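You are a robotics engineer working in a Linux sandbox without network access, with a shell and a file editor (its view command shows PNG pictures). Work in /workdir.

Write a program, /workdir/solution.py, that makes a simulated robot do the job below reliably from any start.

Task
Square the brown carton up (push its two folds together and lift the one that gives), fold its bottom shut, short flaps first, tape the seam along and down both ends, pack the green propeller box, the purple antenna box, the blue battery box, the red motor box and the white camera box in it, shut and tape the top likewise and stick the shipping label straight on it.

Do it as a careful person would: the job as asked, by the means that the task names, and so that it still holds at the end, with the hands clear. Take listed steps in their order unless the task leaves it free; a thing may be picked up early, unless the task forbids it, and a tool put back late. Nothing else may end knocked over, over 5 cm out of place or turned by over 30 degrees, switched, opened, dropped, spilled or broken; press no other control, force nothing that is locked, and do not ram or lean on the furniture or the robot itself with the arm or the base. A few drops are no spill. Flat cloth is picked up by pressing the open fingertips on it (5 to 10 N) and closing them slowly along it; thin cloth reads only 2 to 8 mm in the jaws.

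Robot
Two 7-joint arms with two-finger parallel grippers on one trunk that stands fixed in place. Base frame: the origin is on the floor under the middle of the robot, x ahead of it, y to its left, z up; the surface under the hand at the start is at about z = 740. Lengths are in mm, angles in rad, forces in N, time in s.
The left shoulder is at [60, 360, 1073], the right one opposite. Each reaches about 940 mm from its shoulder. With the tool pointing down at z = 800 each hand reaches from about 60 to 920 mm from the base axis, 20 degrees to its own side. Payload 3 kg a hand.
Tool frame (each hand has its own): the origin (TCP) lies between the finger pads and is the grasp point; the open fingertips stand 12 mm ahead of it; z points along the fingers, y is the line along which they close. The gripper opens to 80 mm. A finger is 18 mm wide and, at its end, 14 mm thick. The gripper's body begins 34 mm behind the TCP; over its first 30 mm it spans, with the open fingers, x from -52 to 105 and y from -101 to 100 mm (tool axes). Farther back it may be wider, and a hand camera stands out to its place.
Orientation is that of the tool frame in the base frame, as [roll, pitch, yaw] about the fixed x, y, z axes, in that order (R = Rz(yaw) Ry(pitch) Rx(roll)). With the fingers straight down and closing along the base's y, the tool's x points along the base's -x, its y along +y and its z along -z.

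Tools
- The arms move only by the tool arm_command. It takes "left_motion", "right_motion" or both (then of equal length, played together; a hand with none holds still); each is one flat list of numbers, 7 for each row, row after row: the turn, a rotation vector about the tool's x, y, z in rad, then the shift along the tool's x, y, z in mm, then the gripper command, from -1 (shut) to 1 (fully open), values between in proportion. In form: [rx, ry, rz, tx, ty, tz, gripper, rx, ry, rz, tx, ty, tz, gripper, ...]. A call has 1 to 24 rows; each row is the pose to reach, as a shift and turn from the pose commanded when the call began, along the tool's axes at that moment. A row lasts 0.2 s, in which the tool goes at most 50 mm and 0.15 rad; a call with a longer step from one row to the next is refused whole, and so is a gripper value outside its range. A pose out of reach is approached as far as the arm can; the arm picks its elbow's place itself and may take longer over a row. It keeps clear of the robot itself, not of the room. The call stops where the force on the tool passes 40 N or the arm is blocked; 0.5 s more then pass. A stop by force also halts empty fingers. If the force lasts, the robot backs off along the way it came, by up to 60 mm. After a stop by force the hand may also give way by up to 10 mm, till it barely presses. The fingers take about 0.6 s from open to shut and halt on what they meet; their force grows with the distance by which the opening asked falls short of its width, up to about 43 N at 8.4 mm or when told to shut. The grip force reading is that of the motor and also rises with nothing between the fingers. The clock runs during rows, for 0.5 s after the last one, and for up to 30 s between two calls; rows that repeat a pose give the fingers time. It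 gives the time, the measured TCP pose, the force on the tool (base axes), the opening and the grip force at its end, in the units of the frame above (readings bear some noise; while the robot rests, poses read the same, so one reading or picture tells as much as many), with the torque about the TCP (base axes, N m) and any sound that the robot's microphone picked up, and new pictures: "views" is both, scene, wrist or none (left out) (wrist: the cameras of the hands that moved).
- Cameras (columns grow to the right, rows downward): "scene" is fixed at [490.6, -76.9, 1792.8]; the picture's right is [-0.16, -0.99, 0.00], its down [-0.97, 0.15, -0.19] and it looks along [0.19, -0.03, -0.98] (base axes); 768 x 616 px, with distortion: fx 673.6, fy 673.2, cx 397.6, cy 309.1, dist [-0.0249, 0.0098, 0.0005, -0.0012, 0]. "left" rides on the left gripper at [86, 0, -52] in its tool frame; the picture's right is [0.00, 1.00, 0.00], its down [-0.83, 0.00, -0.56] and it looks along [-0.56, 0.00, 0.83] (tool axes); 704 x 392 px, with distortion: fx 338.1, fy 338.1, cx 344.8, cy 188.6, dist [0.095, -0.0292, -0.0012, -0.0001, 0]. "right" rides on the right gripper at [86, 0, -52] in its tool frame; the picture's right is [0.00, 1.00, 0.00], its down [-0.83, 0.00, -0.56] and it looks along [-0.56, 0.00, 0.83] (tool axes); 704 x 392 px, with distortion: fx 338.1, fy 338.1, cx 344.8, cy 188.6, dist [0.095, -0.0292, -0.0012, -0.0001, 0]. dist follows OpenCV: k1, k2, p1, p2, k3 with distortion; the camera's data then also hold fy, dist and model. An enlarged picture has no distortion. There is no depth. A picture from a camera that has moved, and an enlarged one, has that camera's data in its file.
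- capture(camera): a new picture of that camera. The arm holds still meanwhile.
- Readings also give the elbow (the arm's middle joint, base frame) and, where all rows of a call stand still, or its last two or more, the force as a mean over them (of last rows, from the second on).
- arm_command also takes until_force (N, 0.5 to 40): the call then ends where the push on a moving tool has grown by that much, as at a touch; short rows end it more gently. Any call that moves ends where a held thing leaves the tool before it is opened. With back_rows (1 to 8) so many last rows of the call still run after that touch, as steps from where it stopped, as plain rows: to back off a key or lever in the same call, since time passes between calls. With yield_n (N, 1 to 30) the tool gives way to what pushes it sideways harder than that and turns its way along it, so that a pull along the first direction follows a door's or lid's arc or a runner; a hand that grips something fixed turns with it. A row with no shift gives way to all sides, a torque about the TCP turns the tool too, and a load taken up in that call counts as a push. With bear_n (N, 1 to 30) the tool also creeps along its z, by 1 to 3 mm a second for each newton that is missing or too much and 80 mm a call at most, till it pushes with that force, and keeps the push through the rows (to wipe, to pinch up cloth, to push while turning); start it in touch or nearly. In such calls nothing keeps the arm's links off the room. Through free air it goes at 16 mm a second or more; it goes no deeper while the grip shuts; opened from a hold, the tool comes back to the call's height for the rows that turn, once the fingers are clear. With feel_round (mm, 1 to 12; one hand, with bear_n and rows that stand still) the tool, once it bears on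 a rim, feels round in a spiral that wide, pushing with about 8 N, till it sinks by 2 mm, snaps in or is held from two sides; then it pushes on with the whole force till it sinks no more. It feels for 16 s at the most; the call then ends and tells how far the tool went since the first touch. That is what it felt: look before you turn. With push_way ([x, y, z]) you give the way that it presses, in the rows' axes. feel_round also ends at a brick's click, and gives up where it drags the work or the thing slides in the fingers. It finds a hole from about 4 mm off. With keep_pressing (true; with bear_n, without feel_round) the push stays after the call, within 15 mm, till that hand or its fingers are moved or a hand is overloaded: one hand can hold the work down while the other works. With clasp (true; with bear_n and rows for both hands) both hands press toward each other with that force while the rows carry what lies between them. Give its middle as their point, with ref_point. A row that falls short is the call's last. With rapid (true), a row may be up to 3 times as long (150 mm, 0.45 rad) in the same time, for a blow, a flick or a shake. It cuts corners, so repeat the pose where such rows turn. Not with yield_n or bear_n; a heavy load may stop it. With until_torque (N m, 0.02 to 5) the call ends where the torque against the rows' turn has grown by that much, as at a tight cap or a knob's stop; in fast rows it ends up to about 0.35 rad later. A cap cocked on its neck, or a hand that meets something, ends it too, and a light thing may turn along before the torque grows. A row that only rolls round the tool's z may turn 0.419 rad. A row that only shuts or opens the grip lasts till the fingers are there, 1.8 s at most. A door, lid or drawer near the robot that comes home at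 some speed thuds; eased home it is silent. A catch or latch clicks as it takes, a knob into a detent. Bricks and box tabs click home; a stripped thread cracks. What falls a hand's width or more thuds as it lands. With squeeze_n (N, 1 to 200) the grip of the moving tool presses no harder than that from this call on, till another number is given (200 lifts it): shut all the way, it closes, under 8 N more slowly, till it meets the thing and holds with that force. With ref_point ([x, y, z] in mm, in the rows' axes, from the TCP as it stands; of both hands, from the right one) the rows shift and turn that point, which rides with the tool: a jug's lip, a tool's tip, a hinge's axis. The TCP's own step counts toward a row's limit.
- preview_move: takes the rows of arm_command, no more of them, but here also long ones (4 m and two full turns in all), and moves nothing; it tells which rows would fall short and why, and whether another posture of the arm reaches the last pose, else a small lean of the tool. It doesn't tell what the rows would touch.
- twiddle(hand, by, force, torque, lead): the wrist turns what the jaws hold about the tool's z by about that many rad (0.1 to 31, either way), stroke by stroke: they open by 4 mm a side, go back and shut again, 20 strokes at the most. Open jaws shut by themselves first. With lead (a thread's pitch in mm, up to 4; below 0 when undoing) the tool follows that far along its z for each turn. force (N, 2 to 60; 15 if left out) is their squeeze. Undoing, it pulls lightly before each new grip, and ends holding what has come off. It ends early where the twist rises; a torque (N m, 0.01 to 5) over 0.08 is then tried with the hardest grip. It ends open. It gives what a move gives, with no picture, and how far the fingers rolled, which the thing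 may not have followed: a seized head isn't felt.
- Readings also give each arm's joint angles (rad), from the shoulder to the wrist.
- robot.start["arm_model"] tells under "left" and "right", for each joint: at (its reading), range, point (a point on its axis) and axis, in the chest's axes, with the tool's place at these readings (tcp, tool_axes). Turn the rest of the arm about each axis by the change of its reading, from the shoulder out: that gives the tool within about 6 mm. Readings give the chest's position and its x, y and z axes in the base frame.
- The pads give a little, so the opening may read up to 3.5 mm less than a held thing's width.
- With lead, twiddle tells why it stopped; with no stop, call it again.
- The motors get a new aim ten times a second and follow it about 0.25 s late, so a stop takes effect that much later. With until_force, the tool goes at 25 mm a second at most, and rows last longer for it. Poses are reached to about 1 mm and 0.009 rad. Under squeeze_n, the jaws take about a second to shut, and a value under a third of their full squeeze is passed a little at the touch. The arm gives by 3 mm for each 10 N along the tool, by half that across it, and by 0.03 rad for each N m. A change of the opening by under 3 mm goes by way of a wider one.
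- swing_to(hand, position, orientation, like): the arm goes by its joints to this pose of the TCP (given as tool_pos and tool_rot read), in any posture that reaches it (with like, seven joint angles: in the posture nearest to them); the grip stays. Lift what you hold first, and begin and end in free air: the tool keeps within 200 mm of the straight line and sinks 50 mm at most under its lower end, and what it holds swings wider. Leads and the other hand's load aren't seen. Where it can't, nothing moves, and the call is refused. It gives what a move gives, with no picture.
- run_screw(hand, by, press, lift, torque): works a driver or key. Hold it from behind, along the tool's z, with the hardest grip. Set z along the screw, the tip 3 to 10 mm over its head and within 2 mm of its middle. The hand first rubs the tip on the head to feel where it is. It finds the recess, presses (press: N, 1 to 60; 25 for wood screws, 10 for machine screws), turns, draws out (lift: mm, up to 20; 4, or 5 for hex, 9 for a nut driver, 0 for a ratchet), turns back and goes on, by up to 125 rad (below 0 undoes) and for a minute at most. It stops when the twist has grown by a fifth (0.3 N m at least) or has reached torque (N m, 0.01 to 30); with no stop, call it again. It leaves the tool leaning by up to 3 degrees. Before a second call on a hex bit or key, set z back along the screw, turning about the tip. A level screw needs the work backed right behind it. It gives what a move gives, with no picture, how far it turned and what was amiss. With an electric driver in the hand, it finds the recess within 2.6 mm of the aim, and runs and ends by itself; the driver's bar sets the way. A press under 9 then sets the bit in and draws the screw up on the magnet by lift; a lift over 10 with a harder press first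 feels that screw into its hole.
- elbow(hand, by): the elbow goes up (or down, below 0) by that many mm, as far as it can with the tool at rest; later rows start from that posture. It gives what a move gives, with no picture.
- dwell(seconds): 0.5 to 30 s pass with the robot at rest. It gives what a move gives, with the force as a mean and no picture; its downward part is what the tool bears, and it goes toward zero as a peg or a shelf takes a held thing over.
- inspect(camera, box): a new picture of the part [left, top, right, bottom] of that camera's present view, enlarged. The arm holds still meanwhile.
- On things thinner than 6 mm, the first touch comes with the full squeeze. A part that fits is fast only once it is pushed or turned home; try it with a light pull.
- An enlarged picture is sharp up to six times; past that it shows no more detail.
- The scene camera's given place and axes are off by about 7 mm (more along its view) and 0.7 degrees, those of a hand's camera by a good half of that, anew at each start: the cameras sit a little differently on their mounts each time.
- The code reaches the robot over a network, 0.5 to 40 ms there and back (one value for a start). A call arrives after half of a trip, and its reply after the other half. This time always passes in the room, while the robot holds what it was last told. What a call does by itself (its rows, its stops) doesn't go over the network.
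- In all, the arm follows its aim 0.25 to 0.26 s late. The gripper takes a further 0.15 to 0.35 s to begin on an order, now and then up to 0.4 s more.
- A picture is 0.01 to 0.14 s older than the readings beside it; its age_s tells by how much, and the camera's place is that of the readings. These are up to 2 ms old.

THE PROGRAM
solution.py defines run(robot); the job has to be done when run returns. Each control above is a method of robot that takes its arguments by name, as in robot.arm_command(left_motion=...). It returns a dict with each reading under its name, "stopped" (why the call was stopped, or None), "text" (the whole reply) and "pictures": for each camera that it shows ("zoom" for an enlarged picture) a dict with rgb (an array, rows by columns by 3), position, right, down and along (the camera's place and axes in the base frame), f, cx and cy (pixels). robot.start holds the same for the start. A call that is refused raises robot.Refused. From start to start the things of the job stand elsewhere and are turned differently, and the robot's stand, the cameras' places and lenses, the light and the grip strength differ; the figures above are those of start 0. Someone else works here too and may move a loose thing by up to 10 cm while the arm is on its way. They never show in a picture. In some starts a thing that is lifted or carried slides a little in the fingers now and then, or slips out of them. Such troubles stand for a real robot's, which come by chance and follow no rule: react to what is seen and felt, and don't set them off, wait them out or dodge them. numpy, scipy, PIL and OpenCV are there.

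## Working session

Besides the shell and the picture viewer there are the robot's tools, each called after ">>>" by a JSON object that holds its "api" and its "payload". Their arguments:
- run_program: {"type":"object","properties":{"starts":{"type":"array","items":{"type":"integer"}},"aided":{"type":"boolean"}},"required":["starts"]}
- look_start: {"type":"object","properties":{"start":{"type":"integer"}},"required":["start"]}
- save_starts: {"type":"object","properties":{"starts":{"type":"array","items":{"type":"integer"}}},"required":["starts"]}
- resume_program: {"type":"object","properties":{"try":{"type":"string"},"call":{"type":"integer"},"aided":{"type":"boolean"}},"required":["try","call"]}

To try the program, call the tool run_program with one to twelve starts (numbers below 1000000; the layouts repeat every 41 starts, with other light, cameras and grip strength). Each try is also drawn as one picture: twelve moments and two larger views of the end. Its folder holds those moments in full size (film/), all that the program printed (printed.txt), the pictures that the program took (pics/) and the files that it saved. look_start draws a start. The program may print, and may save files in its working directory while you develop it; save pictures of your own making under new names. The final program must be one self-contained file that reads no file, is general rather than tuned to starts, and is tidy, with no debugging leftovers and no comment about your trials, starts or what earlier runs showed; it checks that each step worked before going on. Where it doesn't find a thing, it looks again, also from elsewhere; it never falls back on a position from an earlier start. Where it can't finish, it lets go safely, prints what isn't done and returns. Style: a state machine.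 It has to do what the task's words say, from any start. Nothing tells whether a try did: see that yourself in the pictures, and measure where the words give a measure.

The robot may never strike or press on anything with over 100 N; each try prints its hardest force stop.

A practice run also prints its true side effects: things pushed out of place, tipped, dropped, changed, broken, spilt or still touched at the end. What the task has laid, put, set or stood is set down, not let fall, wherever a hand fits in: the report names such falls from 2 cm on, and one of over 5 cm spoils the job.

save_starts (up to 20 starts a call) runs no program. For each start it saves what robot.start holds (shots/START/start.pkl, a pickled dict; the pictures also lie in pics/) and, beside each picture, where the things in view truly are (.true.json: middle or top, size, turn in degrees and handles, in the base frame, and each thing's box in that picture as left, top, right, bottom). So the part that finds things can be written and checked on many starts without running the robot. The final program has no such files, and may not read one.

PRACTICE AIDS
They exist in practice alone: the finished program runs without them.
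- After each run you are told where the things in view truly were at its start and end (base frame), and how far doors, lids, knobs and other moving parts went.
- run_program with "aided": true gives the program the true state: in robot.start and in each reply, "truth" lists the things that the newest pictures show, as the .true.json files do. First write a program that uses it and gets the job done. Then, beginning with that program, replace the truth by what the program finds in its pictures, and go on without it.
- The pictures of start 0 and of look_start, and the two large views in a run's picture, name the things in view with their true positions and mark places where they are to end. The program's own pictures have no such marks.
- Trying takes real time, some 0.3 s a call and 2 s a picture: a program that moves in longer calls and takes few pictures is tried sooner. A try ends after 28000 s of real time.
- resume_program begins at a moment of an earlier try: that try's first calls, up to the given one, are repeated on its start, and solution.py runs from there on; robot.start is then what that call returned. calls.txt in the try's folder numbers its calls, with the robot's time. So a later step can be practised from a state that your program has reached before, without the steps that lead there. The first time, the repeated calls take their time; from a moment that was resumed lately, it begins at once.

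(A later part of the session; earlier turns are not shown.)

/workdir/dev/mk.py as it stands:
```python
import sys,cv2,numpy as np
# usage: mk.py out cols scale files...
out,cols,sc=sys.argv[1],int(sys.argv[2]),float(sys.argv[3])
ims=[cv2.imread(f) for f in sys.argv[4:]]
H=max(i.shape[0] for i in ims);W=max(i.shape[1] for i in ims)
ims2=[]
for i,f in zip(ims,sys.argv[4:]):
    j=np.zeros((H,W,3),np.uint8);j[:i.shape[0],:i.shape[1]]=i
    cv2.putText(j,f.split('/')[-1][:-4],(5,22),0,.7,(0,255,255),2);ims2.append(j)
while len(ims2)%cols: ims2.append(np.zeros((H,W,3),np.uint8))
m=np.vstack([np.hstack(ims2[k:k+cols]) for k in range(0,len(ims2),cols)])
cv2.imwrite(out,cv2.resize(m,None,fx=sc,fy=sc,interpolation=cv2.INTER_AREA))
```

>>> {"api": "run_program", "payload": {"starts": [289,291,298,311,316,1000,2024,31337,77777,123456,500001,900900]}}

```text
start 289: the program ran to its end; ended at 881 s after 488 calls; force stops 0; side effects: none; picture: runs/089_start289/film.png
truly, at the start (base frame, mm): brown carton middle [524.0, -166.0, 742.0], turned -117.0 degrees; green propeller box middle [529.0, 105.0, 752.0], turned -103.0 degrees; brown carton inside top [485.0, -146.0, 818.0], turned -117.0 degrees; purple antenna box middle [655.0, 175.0, 753.0], turned 75.0 degrees; blue battery box middle [669.0, -17.0, 756.0], turned 168.0 degrees; red motor box middle [644.0, 85.0, 757.0], turned -74.0 degrees; white camera box middle [483.0, 177.0, 756.0], turned 177.0 degrees; shipping label middle [748.0, 70.0, 815.0], turned -90.0 degrees; folded orange t-shirt middle [635.0, 353.0, 792.0], turned -90.0 degrees; brown carton back top flap middle [535.0, -340.0, 751.0], turned to 0.0 degrees (shut 90.0, open 0.0); folded orange t-shirt middle [635.0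, 348.0, 771.0], turned -89.0 degrees; brown carton front top flap middle [603.0, -206.0, 742.0], turned to 0.0 degrees (shut 90.0, open 0.0); brown carton left top flap middle [614.0, -178.0, 748.0], turned to 0.0 degrees (shut 90.0, open 0.0); folded orange t-shirt middle [635.0, 353.0, 750.0], turned -91.0 degrees; brown carton back wall middle [456.0, -299.0, 751.0], turned to 178.0 degrees (shut 90.0, open 0.0); brown carton left wall middle [538.0, -139.0, 748.0], turned to 2.0 degrees (shut 90.0, open 0.0)
truly, at the end (base frame, mm): brown carton middle [518.0, -102.0, 792.0], turned 27.0 degrees; shipping label middle [541.0, -137.0, 845.0], turned -63.0 degrees; folded orange t-shirt middle [635.0, 353.0, 792.0], turned -90.0 degrees; folded orange t-shirt middle [635.0, 348.0, 771.0], turned -89.0 degrees; red tape gun middle [677.0, -548.0, 769.0], turned 6.0 degrees; folded orange t-shirt middle [635.0, 353.0, 750.0], turned -91.0 degrees
truly, parts that move: brown carton back top flap turns from 90 (shut) to 0 (open) degrees: 0 at the start, -87.1 to 90.1 on the way, 89.7 at the end; brown carton front top flap turns from 90 (shut) to 0 (open) degrees: 0 at the start, -87.4 to 90.1 on the way, 90 at the end; brown carton left top flap turns from 90 (shut) to 0 (open) degrees: 0 at the start, 0 to 90.5 on the way, 89.7 at the end; brown carton back wall turns from 90 (shut) to 0 (open) degrees: 178 at the start, 74.4 to 178 on the way, 92.6 at the end; brown carton left wall turns from 90 (shut) to 0 (open) degrees: 2 at the start, 2 to 105.6 on the way, 87.4 at the end; brown carton right top flap turns from 90 (shut) to 0 (open) degrees: -0 at the start, -0 to 90.4 on the way, 89.7 at the end; brown carton right wall turns from 90 (shut) to 0 (open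) degrees: 2 at the start, 2 to 105.6 on the way, 87.4 at the end; brown carton back bottom flap turns from 90 (shut) to 0 (open) degrees: 0 at the start, -0.2 to 90.4 on the way, 90 at the end
The job is done.

start 291: the program ran to its end; ended at 953 s after 522 calls; force stops 0; side effects: none; picture: runs/089_start291/film.png
truly, at the start (base frame, mm): brown carton middle [631.0, -83.0, 742.0], turned -95.0 degrees; green propeller box middle [441.0, 260.0, 752.0], turned 121.0 degrees; brown carton inside top [586.0, -79.0, 818.0], turned -95.0 degrees; purple antenna box middle [665.0, 211.0, 753.0], turned -140.0 degrees; blue battery box middle [544.0, 102.0, 756.0], turned -52.0 degrees; red motor box middle [449.0, 84.0, 757.0], turned -40.0 degrees; white camera box middle [554.0, 205.0, 756.0], turned 20.0 degrees; shipping label middle [774.0, 178.0, 815.0], turned -71.0 degrees; brown carton front bottom flap middle [542.0, -76.0, 742.0], turned to 0.0 degrees (shut 90.0, open 0.0); brown carton left bottom flap middle [548.0, -46.0, 748.0], turned to 0.0 degrees (shut 90.0, open 0.0); brown carton back bottom flap middle [530.0, -225.0, 751.0], turned to 0.0 degrees (shut 90.0, open 0.0); brown carton left wall middle [633.0, -53.0, 748.0], turned to 2.0 degrees (shut 90.0, open 0.0); brown carton back wall middle [619.0, -232.0, 751.0], turned to 178.0 degrees (shut 90.0, open 0.0); brown carton left top flap middle [718.0, -60.0, 748.0], turned to 0.0 degrees (shut 90.0, open 0.0); brown carton front top flap middle [719.0, -90.0, 742.0], turned to 0.0 degrees (shut 90.0, open 0.0); brown carton back top flap middle [707.0, -239.0, 751.0], turned to 0.0 degrees (shut 90.0, open 0.0)
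truly, at the end (base frame, mm): brown carton middle [510.0, -85.0, 792.0], turned 28.0 degrees; shipping label middle [528.0, -118.0, 845.0], turned -62.0 degrees; folded orange t-shirt middle [635.0, 453.0, 792.0], turned -90.0 degrees; folded orange t-shirt middle [635.0, 448.0, 771.0], turned -89.0 degrees; folded orange t-shirt middle [635.0, 454.0, 750.0], turned -91.0 degrees; red tape gun middle [610.0, -437.0, 769.0], turned 11.0 degrees
truly, parts that move: brown carton front bottom flap turns from 90 (shut) to 0 (open) degrees: 0 at the start, 0 to 90.4 on the way, 90 at the end; brown carton left bottom flap turns from 90 (shut) to 0 (open) degrees: 0 at the start, 0 to 172 on the way, 89.7 at the end; brown carton back bottom flap turns from 90 (shut) to 0 (open) degrees: 0 at the start, 0 to 90.4 on the way, 90 at the end; brown carton left wall turns from 90 (shut) to 0 (open) degrees: 2 at the start, 2 to 104.4 on the way, 87.4 at the end; brown carton back wall turns from 90 (shut) to 0 (open) degrees: 178 at the start, 75.6 to 178 on the way, 92.6 at the end; brown carton left top flap turns from 90 (shut) to 0 (open) degrees: 0 at the start, 0 to 89.8 on the way, 89.7 at the end; brown carton front top flap turns from 90 (shut) to 0 (open) degrees: 0 at the start, -86.6 to 90.1 on the way, 90 at the end; brown carton back top flap turns from 90 (shut) to 0 (open) degrees: 0 at the start, -88.2 to 90.1 on the way, 89.7 at the end
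pack: stopped in row 3 (left hand): the held thing left the tool; the commanded pose is now the measured one
The job is done.

start 298: the program ran to its end; ended at 843 s after 455 calls; force stops 0; side effects: green propeller box was let fall 2 cm into its place; purple antenna box was let fall 2 cm into its place; picture: runs/089_start298/film.png
truly, at the start (base frame, mm): brown carton middle [633.0, -281.0, 742.0], turned -74.0 degrees; green propeller box middle [687.0, 57.0, 752.0], turned -88.0 degrees; brown carton inside top [590.0, -293.0, 818.0], turned -74.0 degrees; purple antenna box middle [577.0, 123.0, 753.0], turned -112.0 degrees; blue battery box middle [693.0, 126.0, 756.0], turned 83.0 degrees; red motor box middle [579.0, 49.0, 757.0], turned 178.0 degrees; white camera box middle [640.0, -106.0, 756.0], turned -146.0 degrees; shipping label middle [805.0, 27.0, 815.0], turned -64.0 degrees; brown carton left bottom flap middle [543.0, -275.0, 748.0], turned to 0.0 degrees (shut 90.0, open 0.0); folded orange t-shirt middle [685.0, 303.0, 792.0], turned -90.0 degrees; brown carton front bottom flap middle [547.0, -305.0, 742.0], turned to 0.0 degrees (shut 90.0, open 0.0); folded orange t-shirt middle [685.0, 298.0, 771.0], turned -89.0 degrees; folded orange t-shirt middle [685.0, 304.0, 750.0], turned -91.0 degrees; brown carton left wall middle [625.0, -252.0, 748.0], turned to 2.0 degrees (shut 90.0, open 0.0); brown carton back bottom flap middle [588.0, -449.0, 751.0], turned to 0.0 degrees (shut 90.0, open 0.0); label feeder middle [834.0, 42.0, 777.0], turned -64.0 degrees
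truly, at the end (base frame, mm): brown carton middle [491.0, -143.0, 792.0], turned 30.0 degrees; shipping label middle [513.0, -180.0, 845.0], turned -60.0 degrees; red tape gun middle [691.0, -597.0, 769.0], turned -1.0 degrees; folded orange t-shirt middle [685.0, 303.0, 792.0], turned -90.0 degrees; folded orange t-shirt middle [685.0, 298.0, 771.0], turned -89.0 degrees; brown carton left top flap middle [471.0, -243.0, 839.0], turned to 89.8 degrees (shut 90.0, open 0.0); brown carton back top flap middle [552.0, -242.0, 843.0], turned to 89.7 degrees (shut 90.0, open 0.0); folded orange t-shirt middle [685.0, 304.0, 750.0], turned -91.0 degrees; brown carton back wall middle [571.0, -275.0, 792.0], turned to 91.3 degrees (shut 90.0, open 0.0)
truly, parts that move: brown carton left bottom flap turns from 90 (shut) to 0 (open) degrees: 0 at the start, 0 to 172 on the way, 89.7 at the end; brown carton front bottom flap turns from 90 (shut) to 0 (open) degrees: 0 at the start, 0 to 90.5 on the way, 90 at the end; brown carton left wall turns from 90 (shut) to 0 (open) degrees: 2 at the start, 2 to 103.3 on the way, 88.7 at the end; brown carton back bottom flap turns from 90 (shut) to 0 (open) degrees: 0 at the start, 0 to 90.5 on the way, 90 at the end; brown carton right bottom flap turns from 90 (shut) to 0 (open) degrees: -0 at the start, -0 to 172 on the way, 89.7 at the end; brown carton right wall turns from 90 (shut) to 0 (open) degrees: 2 at the start, 2 to 103.3 on the way, 88.7 at the end; brown carton back wall turns from 90 (shut) to 0 (open) degrees: 178 at the start, 76.7 to 178 on the way, 91.3 at the end; brown carton left top flap turns from 90 (shut) to 0 (open) degrees: 0 at the start, 0 to 90.8 on the way, 89.8 at the end
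The job is done.

start 311: the program ran to its end; ended at 1083 s after 594 calls; force stops 0; side effects: green propeller box was let fall 2 cm into its place; picture: runs/089_start311/film.png
truly, at the start (base frame, mm): brown carton middle [562.0, -176.0, 742.0], turned -70.0 degrees; green propeller box middle [596.0, 94.0, 752.0], turned 170.0 degrees; brown carton inside top [520.0, -191.0, 818.0], turned -70.0 degrees; purple antenna box middle [686.0, 130.0, 753.0], turned -80.0 degrees; blue battery box middle [694.0, -5.0, 756.0], turned -104.0 degrees; red motor box middle [536.0, -5.0, 757.0], turned -158.0 degrees; white camera box middle [467.0, 144.0, 756.0], turned 57.0 degrees; shipping label middle [832.0, 58.0, 815.0], turned -76.0 degrees; brown carton back bottom flap middle [530.0, -347.0, 751.0], turned to 0.0 degrees (shut 90.0, open 0.0); folded orange t-shirt middle [685.0, 353.0, 792.0], turned -90.0 degrees; folded orange t-shirt middle [685.0, 348.0, 771.0], turned -89.0 degrees; brown carton back wall middle [613.0, -316.0, 751.0], turned to 178.0 degrees (shut 90.0, open 0.0); brown carton front bottom flap middle [478.0, -206.0, 742.0], turned to 0.0 degrees (shut 90.0, open 0.0); folded orange t-shirt middle [685.0, 354.0, 750.0], turned -91.0 degrees; brown carton left bottom flap middle [472.0, -176.0, 748.0], turned to 0.0 degrees (shut 90.0, open 0.0); brown carton left top flap middle [631.0, -118.0, 748.0], turned to 0.0 degrees (shut 90.0, open 0.0)
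truly, at the end (base frame, mm): brown carton middle [483.0, -62.0, 792.0], turned 37.0 degrees; shipping label middle [509.0, -87.0, 845.0], turned -53.0 degrees; folded orange t-shirt middle [685.0, 353.0, 792.0], turned -90.0 degrees; red tape gun middle [668.0, -512.0, 769.0], turned 3.0 degrees; folded orange t-shirt middle [685.0, 348.0, 771.0], turned -89.0 degrees; folded orange t-shirt middle [685.0, 354.0, 750.0], turned -91.0 degrees
truly, parts that move: brown carton back bottom flap turns from 90 (shut) to 0 (open) degrees: 0 at the start, 0 to 90.4 on the way, 90 at the end; brown carton back wall turns from 90 (shut) to 0 (open) degrees: 178 at the start, 79.3 to 178 on the way, 92.6 at the end; brown carton front bottom flap turns from 90 (shut) to 0 (open) degrees: 0 at the start, 0 to 90.4 on the way, 90 at the end; brown carton left bottom flap turns from 90 (shut) to 0 (open) degrees: 0 at the start, 0 to 172 on the way, 89.7 at the end; brown carton left top flap turns from 90 (shut) to 0 (open) degrees: 0 at the start, -0.1 to 90.1 on the way, 89.8 at the end; brown carton back top flap turns from 90 (shut) to 0 (open) degrees: 0 at the start, -86.4 to 90.1 on the way, 89.7 at the end; brown carton left wall turns from 90 (shut) to 0 (open) degrees: 2 at the start, 2 to 100.7 on the way, 87.4 at the end; brown carton right bottom flap turns from 90 (shut) to 0 (open) degrees: -0 at the start, -0 to 172 on the way, 89.7 at the end
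take_gun: stopped in row 8 (right hand): the held thing left the tool; the commanded pose is now the measured one
The job is done.

start 316: the program ran to its end; ended at 1006 s after 535 calls; force stops 0; side effects: none; picture: runs/089_start316/film.png
truly, at the start (base frame, mm): brown carton middle [676.0, -130.0, 742.0], turned -112.0 degrees; green propeller box middle [680.0, 115.0, 752.0], turned 106.0 degrees; brown carton inside top [634.0, -113.0, 818.0], turned -112.0 degrees; purple antenna box middle [701.0, 188.0, 753.0], turned -104.0 degrees; blue battery box middle [560.0, 65.0, 756.0], turned 62.0 degrees; red motor box middle [682.0, 35.0, 757.0], turned 131.0 degrees; white camera box middle [555.0, 158.0, 756.0], turned -100.0 degrees; shipping label middle [872.0, 139.0, 815.0], turned -97.0 degrees; brown carton back bottom flap middle [538.0, -236.0, 751.0], turned to 0.0 degrees (shut 90.0, open 0.0); brown carton back wall middle [620.0, -269.0, 751.0], turned to 178.0 degrees (shut 90.0, open 0.0); folded orange t-shirt middle [785.0, 403.0, 792.0], turned -90.0 degrees; brown carton back top flap middle [703.0, -302.0, 751.0], turned to 0.0 degrees (shut 90.0, open 0.0); folded orange t-shirt middle [785.0, 398.0, 771.0], turned -89.0 degrees; brown carton front bottom flap middle [593.0, -97.0, 742.0], turned to 0.0 degrees (shut 90.0, open 0.0); brown carton left bottom flap middle [608.0, -70.0, 748.0], turned to 0.0 degrees (shut 90.0, open 0.0); brown carton left wall middle [687.0, -102.0, 748.0], turned to 2.0 degrees (shut 90.0, open 0.0)
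truly, at the end (base frame, mm): brown carton middle [514.0, -82.0, 792.0], turned 31.0 degrees; shipping label middle [537.0, -115.0, 845.0], turned -60.0 degrees; folded orange t-shirt middle [785.0, 403.0, 792.0], turned -90.0 degrees; folded orange t-shirt middle [785.0, 398.0, 771.0], turned -89.0 degrees
truly, parts that move: brown carton back bottom flap turns from 90 (shut) to 0 (open) degrees: 0 at the start, -0.2 to 90.4 on the way, 90 at the end; brown carton back wall turns from 90 (shut) to 0 (open) degrees: 178 at the start, 76.1 to 178 on the way, 92.6 at the end; brown carton back top flap turns from 90 (shut) to 0 (open) degrees: 0 at the start, -83.3 to 90.4 on the way, 89.7 at the end; brown carton front bottom flap turns from 90 (shut) to 0 (open) degrees: 0 at the start, 0 to 90.4 on the way, 90 at the end; brown carton left bottom flap turns from 90 (shut) to 0 (open) degrees: 0 at the start, 0 to 172 on the way, 89.7 at the end; brown carton left wall turns from 90 (shut) to 0 (open) degrees: 2 at the start, 2 to 103.9 on the way, 87.4 at the end; brown carton right bottom flap turns from 90 (shut) to 0 (open) degrees: -0 at the start, -0 to 172 on the way, 89.7 at the end; brown carton right wall turns from 90 (shut) to 0 (open) degrees: 2 at the start, 2 to 103.9 on the way, 87.4 at the end
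clear: stopped in row 4 (left hand): the held thing left the tool; the commanded pose is now the measured one
pack: stopped in row 3 (left hand): the held thing left the tool; the commanded pose is now the measured one
take_gun: stopped in row 3 (right hand): the arm was blocked (upper arm on the other arm); the commanded pose is now the measured one
The job is done.

start 1000: the program ran to its end; ended at 984 s after 533 calls; force stops 0; side effects: none; picture: runs/089_start1000/film.png
truly, at the start (base frame, mm): brown carton middle [604.0, -143.0, 742.0], turned -73.0 degrees; green propeller box middle [695.0, 103.0, 752.0], turned -94.0 degrees; brown carton inside top [561.0, -156.0, 818.0], turned -73.0 degrees; purple antenna box middle [676.0, 160.0, 753.0], turned -95.0 degrees; blue battery box middle [649.0, 18.0, 756.0], turned -81.0 degrees; red motor box middle [588.0, 163.0, 757.0], turned 167.0 degrees; white camera box middle [529.0, 68.0, 756.0], turned -104.0 degrees; shipping label middle [827.0, 114.0, 815.0], turned -102.0 degrees; folded orange t-shirt middle [685.0, 353.0, 792.0], turned -90.0 degrees; folded orange t-shirt middle [685.0, 348.0, 771.0], turned -89.0 degrees; brown carton back wall middle [647.0, -287.0, 751.0], turned to 178.0 degrees (shut 90.0, open 0.0); brown carton back bottom flap middle [562.0, -312.0, 751.0], turned to 0.0 degrees (shut 90.0, open 0.0); brown carton back top flap middle [732.0, -261.0, 751.0], turned to 0.0 degrees (shut 90.0, open 0.0); brown carton front bottom flap middle [519.0, -169.0, 742.0], turned to 0.0 degrees (shut 90.0, open 0.0); brown carton left wall middle [595.0, -114.0, 748.0], turned to 2.0 degrees (shut 90.0, open 0.0); brown carton left bottom flap middle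 [514.0, -139.0, 748.0], turned to 0.0 degrees (shut 90.0, open 0.0)
truly, at the end (base frame, mm): brown carton middle [484.0, -61.0, 792.0], turned 34.0 degrees; shipping label middle [513.0, -90.0, 845.0], turned -56.0 degrees; red tape gun middle [639.0, -537.0, 769.0], turned 16.0 degrees; folded orange t-shirt middle [685.0, 353.0, 792.0], turned -90.0 degrees; folded orange t-shirt middle [685.0, 348.0, 771.0], turned -89.0 degrees; folded orange t-shirt middle [685.0, 354.0, 750.0], turned -91.0 degrees
truly, parts that move: brown carton back wall turns from 90 (shut) to 0 (open) degrees: 178 at the start, 79.1 to 178 on the way, 92.6 at the end; brown carton back bottom flap turns from 90 (shut) to 0 (open) degrees: 0 at the start, -0.7 to 90.4 on the way, 90 at the end; brown carton back top flap turns from 90 (shut) to 0 (open) degrees: 0 at the start, -86 to 90.1 on the way, 89.7 at the end; brown carton front bottom flap turns from 90 (shut) to 0 (open) degrees: 0 at the start, 0 to 90.4 on the way, 90 at the end; brown carton left wall turns from 90 (shut) to 0 (open) degrees: 2 at the start, 2 to 100.9 on the way, 87.4 at the end; brown carton left bottom flap turns from 90 (shut) to 0 (open) degrees: 0 at the start, 0 to 172 on the way, 89.7 at the end; brown carton right bottom flap turns from 90 (shut) to 0 (open) degrees: -0 at the start, -0 to 172 on the way, 89.7 at the end; brown carton right wall turns from 90 (shut) to 0 (open) degrees: 2 at the start, 2 to 100.9 on the way, 87.4 at the end
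clear: the fingers found nothing to press on
The job is done.

start 2024: the program ran to its end; ended at 1041 s after 582 calls; force stops 0; side effects: purple antenna box was let fall 2 cm into its place; picture: runs/089_start2024/film.png
truly, at the start (base frame, mm): brown carton middle [660.0, -204.0, 742.0], turned -95.0 degrees; green propeller box middle [698.0, 24.0, 752.0], turned -84.0 degrees; brown carton inside top [616.0, -199.0, 818.0], turned -95.0 degrees; purple antenna box middle [628.0, 113.0, 753.0], turned 33.0 degrees; blue battery box middle [593.0, 12.0, 756.0], turned 12.0 degrees; red motor box middle [501.0, -22.0, 757.0], turned -168.0 degrees; white camera box middle [483.0, 103.0, 756.0], turned -155.0 degrees; shipping label middle [796.0, -2.0, 815.0], turned -89.0 degrees; brown carton back bottom flap middle [558.0, -344.0, 751.0], turned to 0.0 degrees (shut 90.0, open 0.0); brown carton back wall middle [646.0, -353.0, 751.0], turned to 178.0 degrees (shut 90.0, open 0.0); brown carton front bottom flap middle [572.0, -195.0, 742.0], turned to 0.0 degrees (shut 90.0, open 0.0); brown carton left bottom flap middle [579.0, -166.0, 748.0], turned to 0.0 degrees (shut 90.0, open 0.0); brown carton left wall middle [663.0, -174.0, 748.0], turned to 2.0 degrees (shut 90.0, open 0.0); brown carton back top flap middle [735.0, -361.0, 751.0], turned to 0.0 degrees (shut 90.0, open 0.0); folded orange t-shirt middle [685.0, 303.0, 792.0], turned -90.0 degrees; brown carton front top flap middle [749.0, -212.0, 742.0], turned to 0.0 degrees (shut 90.0, open 0.0)
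truly, at the end (base frame, mm): brown carton middle [522.0, -88.0, 792.0], turned 26.0 degrees; shipping label middle [542.0, -123.0, 845.0], turned -64.0 degrees; red tape gun middle [677.0, -555.0, 769.0], turned 7.0 degrees; folded orange t-shirt middle [685.0, 303.0, 792.0], turned -90.0 degrees; folded orange t-shirt middle [685.0, 298.0, 771.0], turned -89.0 degrees; folded orange t-shirt middle [685.0, 303.0, 750.0], turned -91.0 degrees
truly, parts that move: brown carton back bottom flap turns from 90 (shut) to 0 (open) degrees: 0 at the start, -0.3 to 90.4 on the way, 90 at the end; brown carton back wall turns from 90 (shut) to 0 (open) degrees: 178 at the start, 77.5 to 178 on the way, 92.6 at the end; brown carton front bottom flap turns from 90 (shut) to 0 (open) degrees: 0 at the start, 0 to 90.4 on the way, 90 at the end; brown carton left bottom flap turns from 90 (shut) to 0 (open) degrees: 0 at the start, 0 to 172 on the way, 89.7 at the end; brown carton left wall turns from 90 (shut) to 0 (open) degrees: 2 at the start, 2 to 102.5 on the way, 87.4 at the end; brown carton back top flap turns from 90 (shut) to 0 (open) degrees: 0 at the start, -87.1 to 90.3 on the way, 89.7 at the end; brown carton front top flap turns from 90 (shut) to 0 (open) degrees: 0 at the start, -87.9 to 90.1 on the way, 90 at the end; brown carton right bottom flap turns from 90 (shut) to 0 (open) degrees: -0 at the start, -0 to 172 on the way, 89.7 at the end
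clear: stopped in row 3 (left hand): the held thing left the tool; the commanded pose is now the measured one
pack: something is in the way of the fingers
The job is done.

start 31337: the program ran to its end; ended at 927 s after 500 calls; force stops 0; side effects: none; picture: runs/089_start31337/film.png
truly, at the start (base frame, mm): brown carton middle [712.0, -145.0, 742.0], turned -67.0 degrees; green propeller box middle [745.0, 116.0, 752.0], turned -95.0 degrees; brown carton inside top [671.0, -162.0, 818.0], turned -67.0 degrees; purple antenna box middle [771.0, 205.0, 753.0], turned 68.0 degrees; blue battery box middle [780.0, 41.0, 756.0], turned -103.0 degrees; red motor box middle [603.0, 18.0, 757.0], turned 117.0 degrees; white camera box middle [597.0, 192.0, 756.0], turned 72.0 degrees; shipping label middle [915.0, 174.0, 815.0], turned -82.0 degrees; brown carton left bottom flap middle [622.0, -150.0, 748.0], turned to 0.0 degrees (shut 90.0, open 0.0); brown carton front bottom flap middle [630.0, -179.0, 742.0], turned to 0.0 degrees (shut 90.0, open 0.0); brown carton left wall middle [700.0, -117.0, 748.0], turned to 2.0 degrees (shut 90.0, open 0.0); brown carton back bottom flap middle [688.0, -318.0, 751.0], turned to 0.0 degrees (shut 90.0, open 0.0); brown carton back wall middle [770.0, -283.0, 751.0], turned to 178.0 degrees (shut 90.0, open 0.0); brown carton left top flap middle [778.0, -84.0, 748.0], turned to 0.0 degrees (shut 90.0, open 0.0); brown carton front top flap middle [794.0, -110.0, 742.0], turned to 0.0 degrees (shut 90.0, open 0.0); folded orange t-shirt middle [785.0, 403.0, 792.0], turned -90.0 degrees
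truly, at the end (base frame, mm): brown carton middle [498.0, -82.0, 792.0], turned 30.0 degrees; shipping label middle [520.0, -114.0, 845.0], turned -61.0 degrees; folded orange t-shirt middle [785.0, 403.0, 792.0], turned -90.0 degrees
truly, parts that move: brown carton left bottom flap turns from 90 (shut) to 0 (open) degrees: 0 at the start, 0 to 172 on the way, 89.7 at the end; brown carton front bottom flap turns from 90 (shut) to 0 (open) degrees: 0 at the start, 0 to 90.4 on the way, 90 at the end; brown carton left wall turns from 90 (shut) to 0 (open) degrees: 2 at the start, 2 to 105.3 on the way, 87.4 at the end; brown carton back bottom flap turns from 90 (shut) to 0 (open) degrees: 0 at the start, -0.6 to 90.4 on the way, 90 at the end; brown carton back wall turns from 90 (shut) to 0 (open) degrees: 178 at the start, 74.7 to 178 on the way, 92.6 at the end; brown carton left top flap turns from 90 (shut) to 0 (open) degrees: 0 at the start, 0 to 90.5 on the way, 89.7 at the end; brown carton front top flap turns from 90 (shut) to 0 (open) degrees: 0 at the start, -87.2 to 90.1 on the way, 90 at the end; brown carton right bottom flap turns from 90 (shut) to 0 (open) degrees: -0 at the start, -0 to 172 on the way, 89.7 at the end
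pack: the fingers shut to 0 mm instead of 40 mm
The job is done.

start 77777: the program ran to its end; ended at 921 s after 503 calls; force stops 0; side effects: none; picture: runs/089_start77777/film.png
truly, at the start (base frame, mm): brown carton middle [650.0, -162.0, 742.0], turned -128.0 degrees; green propeller box middle [511.0, 104.0, 752.0], turned -103.0 degrees; brown carton inside top [615.0, -135.0, 818.0], turned -128.0 degrees; purple antenna box middle [674.0, 130.0, 753.0], turned -96.0 degrees; blue battery box middle [669.0, 35.0, 756.0], turned 96.0 degrees; red motor box middle [537.0, 28.0, 757.0], turned -108.0 degrees; white camera box middle [785.0, 22.0, 756.0], turned -177.0 degrees; shipping label middle [879.0, 70.0, 815.0], turned -98.0 degrees; brown carton back bottom flap middle [488.0, -226.0, 751.0], turned to 0.0 degrees (shut 90.0, open 0.0); brown carton back wall middle [559.0, -281.0, 751.0], turned to 178.0 degrees (shut 90.0, open 0.0); brown carton back top flap middle [629.0, -335.0, 751.0], turned to 0.0 degrees (shut 90.0, open 0.0); folded orange t-shirt middle [735.0, 353.0, 792.0], turned -90.0 degrees; folded orange t-shirt middle [735.0, 348.0, 771.0], turned -89.0 degrees; brown carton front bottom flap middle [580.0, -108.0, 742.0], turned to 0.0 degrees (shut 90.0, open 0.0); folded orange t-shirt middle [735.0, 354.0, 750.0], turned -91.0 degrees; brown carton left bottom flap middle [601.0, -86.0, 748.0], turned to 0.0 degrees (shut 90.0, open 0.0)
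truly, at the end (base frame, mm): brown carton middle [491.0, -55.0, 792.0], turned 32.0 degrees; shipping label middle [516.0, -86.0, 845.0], turned -58.0 degrees; red tape gun middle [696.0, -536.0, 769.0], turned 8.0 degrees; folded orange t-shirt middle [735.0, 353.0, 792.0], turned -90.0 degrees; folded orange t-shirt middle [735.0, 348.0, 771.0], turned -89.0 degrees; folded orange t-shirt middle [735.0, 354.0, 750.0], turned -91.0 degrees
truly, parts that move: brown carton back bottom flap turns from 90 (shut) to 0 (open) degrees: 0 at the start, -0.3 to 90.4 on the way, 90 at the end; brown carton back wall turns from 90 (shut) to 0 (open) degrees: 178 at the start, 79.1 to 178 on the way, 92.6 at the end; brown carton back top flap turns from 90 (shut) to 0 (open) degrees: 0 at the start, -87.7 to 90.3 on the way, 89.7 at the end; brown carton front bottom flap turns from 90 (shut) to 0 (open) degrees: 0 at the start, 0 to 90.4 on the way, 90 at the end; brown carton left bottom flap turns from 90 (shut) to 0 (open) degrees: 0 at the start, 0 to 172 on the way, 89.7 at the end; brown carton right wall turns from 90 (shut) to 0 (open) degrees: 2 at the start, 2 to 100.9 on the way, 87.4 at the end; brown carton right top flap turns from 90 (shut) to 0 (open) degrees: -0 at the start, -0 to 90.3 on the way, 89.7 at the end; brown carton right bottom flap turns from 90 (shut) to 0 (open) degrees: -0 at the start, -0 to 172 on the way, 89.7 at the end
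The job is done.

start 123456: the program ran to its end; ended at 883 s after 481 calls; force stops 0; side effects: purple antenna box was let fall 2 cm into its place; picture: runs/089_start123456/film.png
truly, at the start (base frame, mm): brown carton middle [700.0, -110.0, 742.0], turned -91.0 degrees; green propeller box middle [795.0, 134.0, 752.0], turned -75.0 degrees; brown carton inside top [656.0, -109.0, 818.0], turned -91.0 degrees; purple antenna box middle [669.0, 179.0, 753.0], turned -159.0 degrees; blue battery box middle [626.0, 76.0, 756.0], turned 52.0 degrees; red motor box middle [595.0, 190.0, 757.0], turned -119.0 degrees; white camera box middle [764.0, 53.0, 756.0], turned 95.0 degrees; shipping label middle [927.0, 133.0, 815.0], turned -55.0 degrees; brown carton back bottom flap middle [608.0, -258.0, 751.0], turned to 0.0 degrees (shut 90.0, open 0.0); brown carton back wall middle [697.0, -260.0, 751.0], turned to 178.0 degrees (shut 90.0, open 0.0); brown carton front bottom flap middle [611.0, -108.0, 742.0], turned to 0.0 degrees (shut 90.0, open 0.0); folded orange t-shirt middle [785.0, 403.0, 792.0], turned -90.0 degrees; brown carton back top flap middle [786.0, -262.0, 751.0], turned to 0.0 degrees (shut 90.0, open 0.0); brown carton left bottom flap middle [616.0, -78.0, 748.0], turned to 0.0 degrees (shut 90.0, open 0.0); folded orange t-shirt middle [785.0, 398.0, 771.0], turned -89.0 degrees; red tape gun middle [722.0, -464.0, 769.0], turned -4.0 degrees
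truly, at the end (base frame, mm): brown carton middle [493.0, -18.0, 792.0], turned 35.0 degrees; shipping label middle [520.0, -47.0, 845.0], turned -56.0 degrees; folded orange t-shirt middle [785.0, 403.0, 792.0], turned -90.0 degrees; red tape gun middle [722.0, -463.0, 769.0], turned -3.0 degrees; folded orange t-shirt middle [785.0, 398.0, 771.0], turned -89.0 degrees
truly, parts that move: brown carton back bottom flap turns from 90 (shut) to 0 (open) degrees: 0 at the start, 0 to 90.4 on the way, 90 at the end; brown carton back wall turns from 90 (shut) to 0 (open) degrees: 178 at the start, 76.8 to 178 on the way, 92.6 at the end; brown carton front bottom flap turns from 90 (shut) to 0 (open) degrees: 0 at the start, 0 to 90.4 on the way, 90 at the end; brown carton back top flap turns from 90 (shut) to 0 (open) degrees: 0 at the start, -87.9 to 90.1 on the way, 89.7 at the end; brown carton left bottom flap turns from 90 (shut) to 0 (open) degrees: 0 at the start, 0 to 172 on the way, 89.7 at the end; brown carton right bottom flap turns from 90 (shut) to 0 (open) degrees: -0 at the start, -0 to 172 on the way, 89.7 at the end; brown carton right wall turns from 90 (shut) to 0 (open) degrees: 2 at the start, 2 to 103.2 on the way, 87.4 at the end; brown carton left wall turns from 90 (shut) to 0 (open) degrees: 2 at the start, 2 to 103.2 on the way, 87.4 at the end
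The job is done.

start 500001: the program ran to its end; ended at 962 s after 513 calls; force stops 0; side effects: none; picture: runs/089_start500001/film.png
truly, at the start (base frame, mm): green propeller box middle [786.0, -232.0, 752.0], turned 6.0 degrees; brown carton inside top [598.0, -229.0, 818.0], turned 176.0 degrees; purple antenna box middle [767.0, 82.0, 753.0], turned 96.0 degrees; blue battery box middle [721.0, -19.0, 756.0], turned -106.0 degrees; red motor box middle [544.0, -91.0, 757.0], turned 87.0 degrees; white camera box middle [615.0, 46.0, 756.0], turned -76.0 degrees; shipping label middle [854.0, -23.0, 815.0], turned -91.0 degrees; brown carton left top flap middle [620.0, -360.0, 748.0], turned to 0.0 degrees (shut 90.0, open 0.0); brown carton front top flap middle [589.0, -362.0, 742.0], turned to 0.0 degrees (shut 90.0, open 0.0); brown carton back top flap middle [440.0, -352.0, 751.0], turned to 0.0 degrees (shut 90.0, open 0.0); folded orange t-shirt middle [735.0, 253.0, 792.0], turned -90.0 degrees; brown carton left wall middle [625.0, -275.0, 748.0], turned to 2.0 degrees (shut 90.0, open 0.0); brown carton back wall middle [446.0, -264.0, 751.0], turned to 178.0 degrees (shut 90.0, open 0.0); folded orange t-shirt middle [735.0, 248.0, 771.0], turned -89.0 degrees; brown carton left bottom flap middle [631.0, -191.0, 748.0], turned to 0.0 degrees (shut 90.0, open 0.0); brown carton front bottom flap middle [601.0, -185.0, 742.0], turned to 0.0 degrees (shut 90.0, open 0.0)
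truly, at the end (base frame, mm): brown carton middle [502.0, -130.0, 792.0], turned 29.0 degrees; shipping label middle [527.0, -161.0, 845.0], turned -61.0 degrees; red tape gun middle [672.0, -640.0, 769.0], turned 11.0 degrees; brown carton left top flap middle [481.0, -227.0, 839.0], turned to 89.7 degrees (shut 90.0, open 0.0); brown carton back top flap middle [563.0, -228.0, 843.0], turned to 89.7 degrees (shut 90.0, open 0.0)
truly, parts that move: brown carton left top flap turns from 90 (shut) to 0 (open) degrees: 0 at the start, 0 to 90.6 on the way, 89.7 at the end; brown carton front top flap turns from 90 (shut) to 0 (open) degrees: 0 at the start, -87.9 to 90.1 on the way, 90 at the end; brown carton back top flap turns from 90 (shut) to 0 (open) degrees: 0 at the start, -85.5 to 90.3 on the way, 89.7 at the end; brown carton left wall turns from 90 (shut) to 0 (open) degrees: 2 at the start, 2 to 104.5 on the way, 87.4 at the end; brown carton back wall turns from 90 (shut) to 0 (open) degrees: 178 at the start, 75.5 to 178 on the way, 92.6 at the end; brown carton left bottom flap turns from 90 (shut) to 0 (open) degrees: 0 at the start, 0 to 172 on the way, 89.7 at the end; brown carton front bottom flap turns from 90 (shut) to 0 (open) degrees: 0 at the start, 0 to 90.4 on the way, 90 at the end; brown carton right top flap turns from 90 (shut) to 0 (open) degrees: -0 at the start, -0 to 90.6 on the way, 89.7 at the end
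clear: the fingers shut to 0 mm instead of 44 mm
The job is done.

start 900900: the program ran to its end; ended at 1119 s after 611 calls; force stops 0; side effects: purple antenna box was let fall 2 cm into its place; picture: runs/089_start900900/film.png
truly, at the start (base frame, mm): brown carton middle [640.0, -178.0, 742.0], turned -64.0 degrees; green propeller box middle [668.0, 95.0, 752.0], turned -103.0 degrees; brown carton inside top [600.0, -198.0, 818.0], turned -64.0 degrees; purple antenna box middle [592.0, 2.0, 753.0], turned -171.0 degrees; blue battery box middle [745.0, 3.0, 756.0], turned 24.0 degrees; red motor box middle [721.0, 168.0, 757.0], turned -92.0 degrees; white camera box middle [544.0, 145.0, 756.0], turned -69.0 degrees; shipping label middle [879.0, 62.0, 815.0], turned -87.0 degrees; brown carton back bottom flap middle [626.0, -352.0, 751.0], turned to 0.0 degrees (shut 90.0, open 0.0); brown carton front bottom flap middle [560.0, -217.0, 742.0], turned to 0.0 degrees (shut 90.0, open 0.0); brown carton back wall middle [706.0, -313.0, 751.0], turned to 178.0 degrees (shut 90.0, open 0.0); brown carton left bottom flap middle [551.0, -188.0, 748.0], turned to 0.0 degrees (shut 90.0, open 0.0); folded orange t-shirt middle [735.0, 353.0, 792.0], turned -90.0 degrees; folded orange t-shirt middle [735.0, 348.0, 771.0], turned -89.0 degrees; brown carton left wall middle [627.0, -151.0, 748.0], turned to 2.0 degrees (shut 90.0, open 0.0); folded orange t-shirt middle [735.0, 354.0, 750.0], turned -91.0 degrees
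truly, at the end (base frame, mm): brown carton middle [517.0, -79.0, 792.0], turned 29.0 degrees; shipping label middle [536.0, -112.0, 845.0], turned -61.0 degrees; folded orange t-shirt middle [735.0, 353.0, 792.0], turned -90.0 degrees; folded orange t-shirt middle [735.0, 348.0, 771.0], turned -89.0 degrees; folded orange t-shirt middle [735.0, 354.0, 750.0], turned -91.0 degrees
truly, parts that move: brown carton back bottom flap turns from 90 (shut) to 0 (open) degrees: 0 at the start, -0.1 to 90.4 on the way, 90 at the end; brown carton front bottom flap turns from 90 (shut) to 0 (open) degrees: 0 at the start, 0 to 90.4 on the way, 90 at the end; brown carton back wall turns from 90 (shut) to 0 (open) degrees: 178 at the start, 74.3 to 178 on the way, 92.6 at the end; brown carton left bottom flap turns from 90 (shut) to 0 (open) degrees: 0 at the start, 0 to 172 on the way, 89.7 at the end; brown carton left wall turns from 90 (shut) to 0 (open) degrees: 2 at the start, 2 to 105.7 on the way, 87.4 at the end; brown carton right bottom flap turns from 90 (shut) to 0 (open) degrees: -0 at the start, -0 to 172 on the way, 89.7 at the end; brown carton right wall turns from 90 (shut) to 0 (open) degrees: 2 at the start, 2 to 105.7 on the way, 87.4 at the end; brown carton left top flap turns from 90 (shut) to 0 (open) degrees: 0 at the start, 0 to 91.1 on the way, 89.7 at the end
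tape: stopped in row 2 (right hand): the held thing left the tool; the commanded pose is now the measured one
fetch_gun: stopped in row 7 (right hand): the held thing left the tool; the commanded pose is now the measured one
The job is done.
```

```bash
cd /workdir; cp solution.py dev/solution_089.py; cp -r src dev/src_089; python dev/mk.py /tmp/a.png 4 0.5 runs/089*/film/11_*; grep -n -i "block\|stop" runs/089_start316/calls.txt | cut -c1-200; grep -n "def room_between_arms" -A16 src/60_planning.py; grep -n "def choose_gun_way" -A24 src/60_planning.py; grep -n "ARM_ROOM" src/*; grep -l "blocked" runs/0[78]*/printed.txt
```

```text
70:    def room_between_arms(carton, gun):
71-        """Between the right arm at the gun and the left one that holds the flaps of the carton down."""
72-        grasp = gun_grasp().within(gun)
73-        return between_balls(balls_along([grasp, grasp.back(35)], 'right'),
74-                             arm_balls('left', straddle_pose('upright').within(carton)))
75-
76-    def choose_spot(self):
77-        """The place for the carton with the most room and reach to spare."""
78-        hands, gun = self.work_balls()
79-        pinch = label_pinch_pose().within(self.places['feeder'])
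80-        pinch = balls_along([pinch, pinch.back(50)])
81-        shut = [Block.spanning((-109, 109), (-79, 79), (TABLE, top_of('upright')))]
82-        filling = [Pose(np.array([x, -26, TABLE + 72]), downward(180 * (x < 0))) for x in (-35, 35)]
83-        filling += short_flap_path('left', 'upright')[:2]
84-        clasp = flip_pose('left', HALF_SHORT, MIDDLE['upright'] + FLIP_OFFSET, 0)
85-        shoulder = np.array([(*(SHOULDERS['right'] + out * unit([2, 1, 0])), 58) for out in (0, 25, 50, 75)])
86-        fixtures, but_gun = self.fixtures(), self.fixtures(['gun'])
255:    def choose_gun_way(self, grasp, carton):
256-        """The low way for the gun that keeps farthest from the carton, the fixtures and the left arm."""
257-        obstacles = self.fixtures(['gun']) + carton.blocks()
258-        left = arm_balls('left', straddle_pose(carton.attitude).within(carton.place))
259-
260-        def cost(end):
261-            rooms = [min(clearance(np.vstack([gun_balls(pose), hand_balls(pose.opened(22))]), obstacles),
262-                         between_balls(arm_balls('right', pose), left), reach_left('right', pose))
263-                     for pose in gun_way(grasp, carton.place, *end)]
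264-            return np.square(np.minimum(rooms, 40) - 40).sum() + np.hypot(end[0] - 110, end[1] + 250)
265-
266-        ends = itertools.product(range(20, 141, 30), range(-280, -159, 30))
267-        return gun_way(grasp, carton.place, *min(ends, key=cost))
268-
269-    def slides(self, hand, name, obstacles, good):
270-        """Moves that slide the gun to a good place, turning it toward its stand."""
271-        here = self.places[name]
272-        least = min(clearance(self.rim(name, here), obstacles) - 4, 8)
273-        poses = [pose.within(here) for pose in itertools.chain(*gun_holds(self.lies[name]))]
274-        body = self.hull(name)[1:]      # fingers that are opened for the handle have to keep clear of it
275-        poses = [pose for pose in poses if self.is_free(hand, pose, obstacles + body * (pose.opening < 60))]
276-        turn = wrap(self.gun_stand.yaw - here.yaw)
277-        places = [Place(here.x + x, here.y + y, here.yaw + by)
278-                  for x in range(-200, 151, 50) for y in range(-200, 51, 50)
279-                  for by in {np.clip(turn, -most, most) for most in (0, 45, 90)}] if poses else []
src/60_planning.py:12:ARM_ROOM = 40                   # what the robot itself keeps free between its arms
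src/60_planning.py:109:            return min(self.room_between_arms(self.spot, place) - ARM_ROOM,
src/60_planning.py:115:        self.gun_stand = home if self.room_between_arms(self.spot, home) > ARM_ROOM + 5 else max(places, key=worth)
src/70_job.py:522:        if table.lies['gun'] != READY or room < ARM_ROOM - 15:
runs/071_start35/printed.txt
runs/078_start25/printed.txt
runs/078_start35/printed.txt
runs/079_start35/printed.txt
runs/089_start316/printed.txt
```

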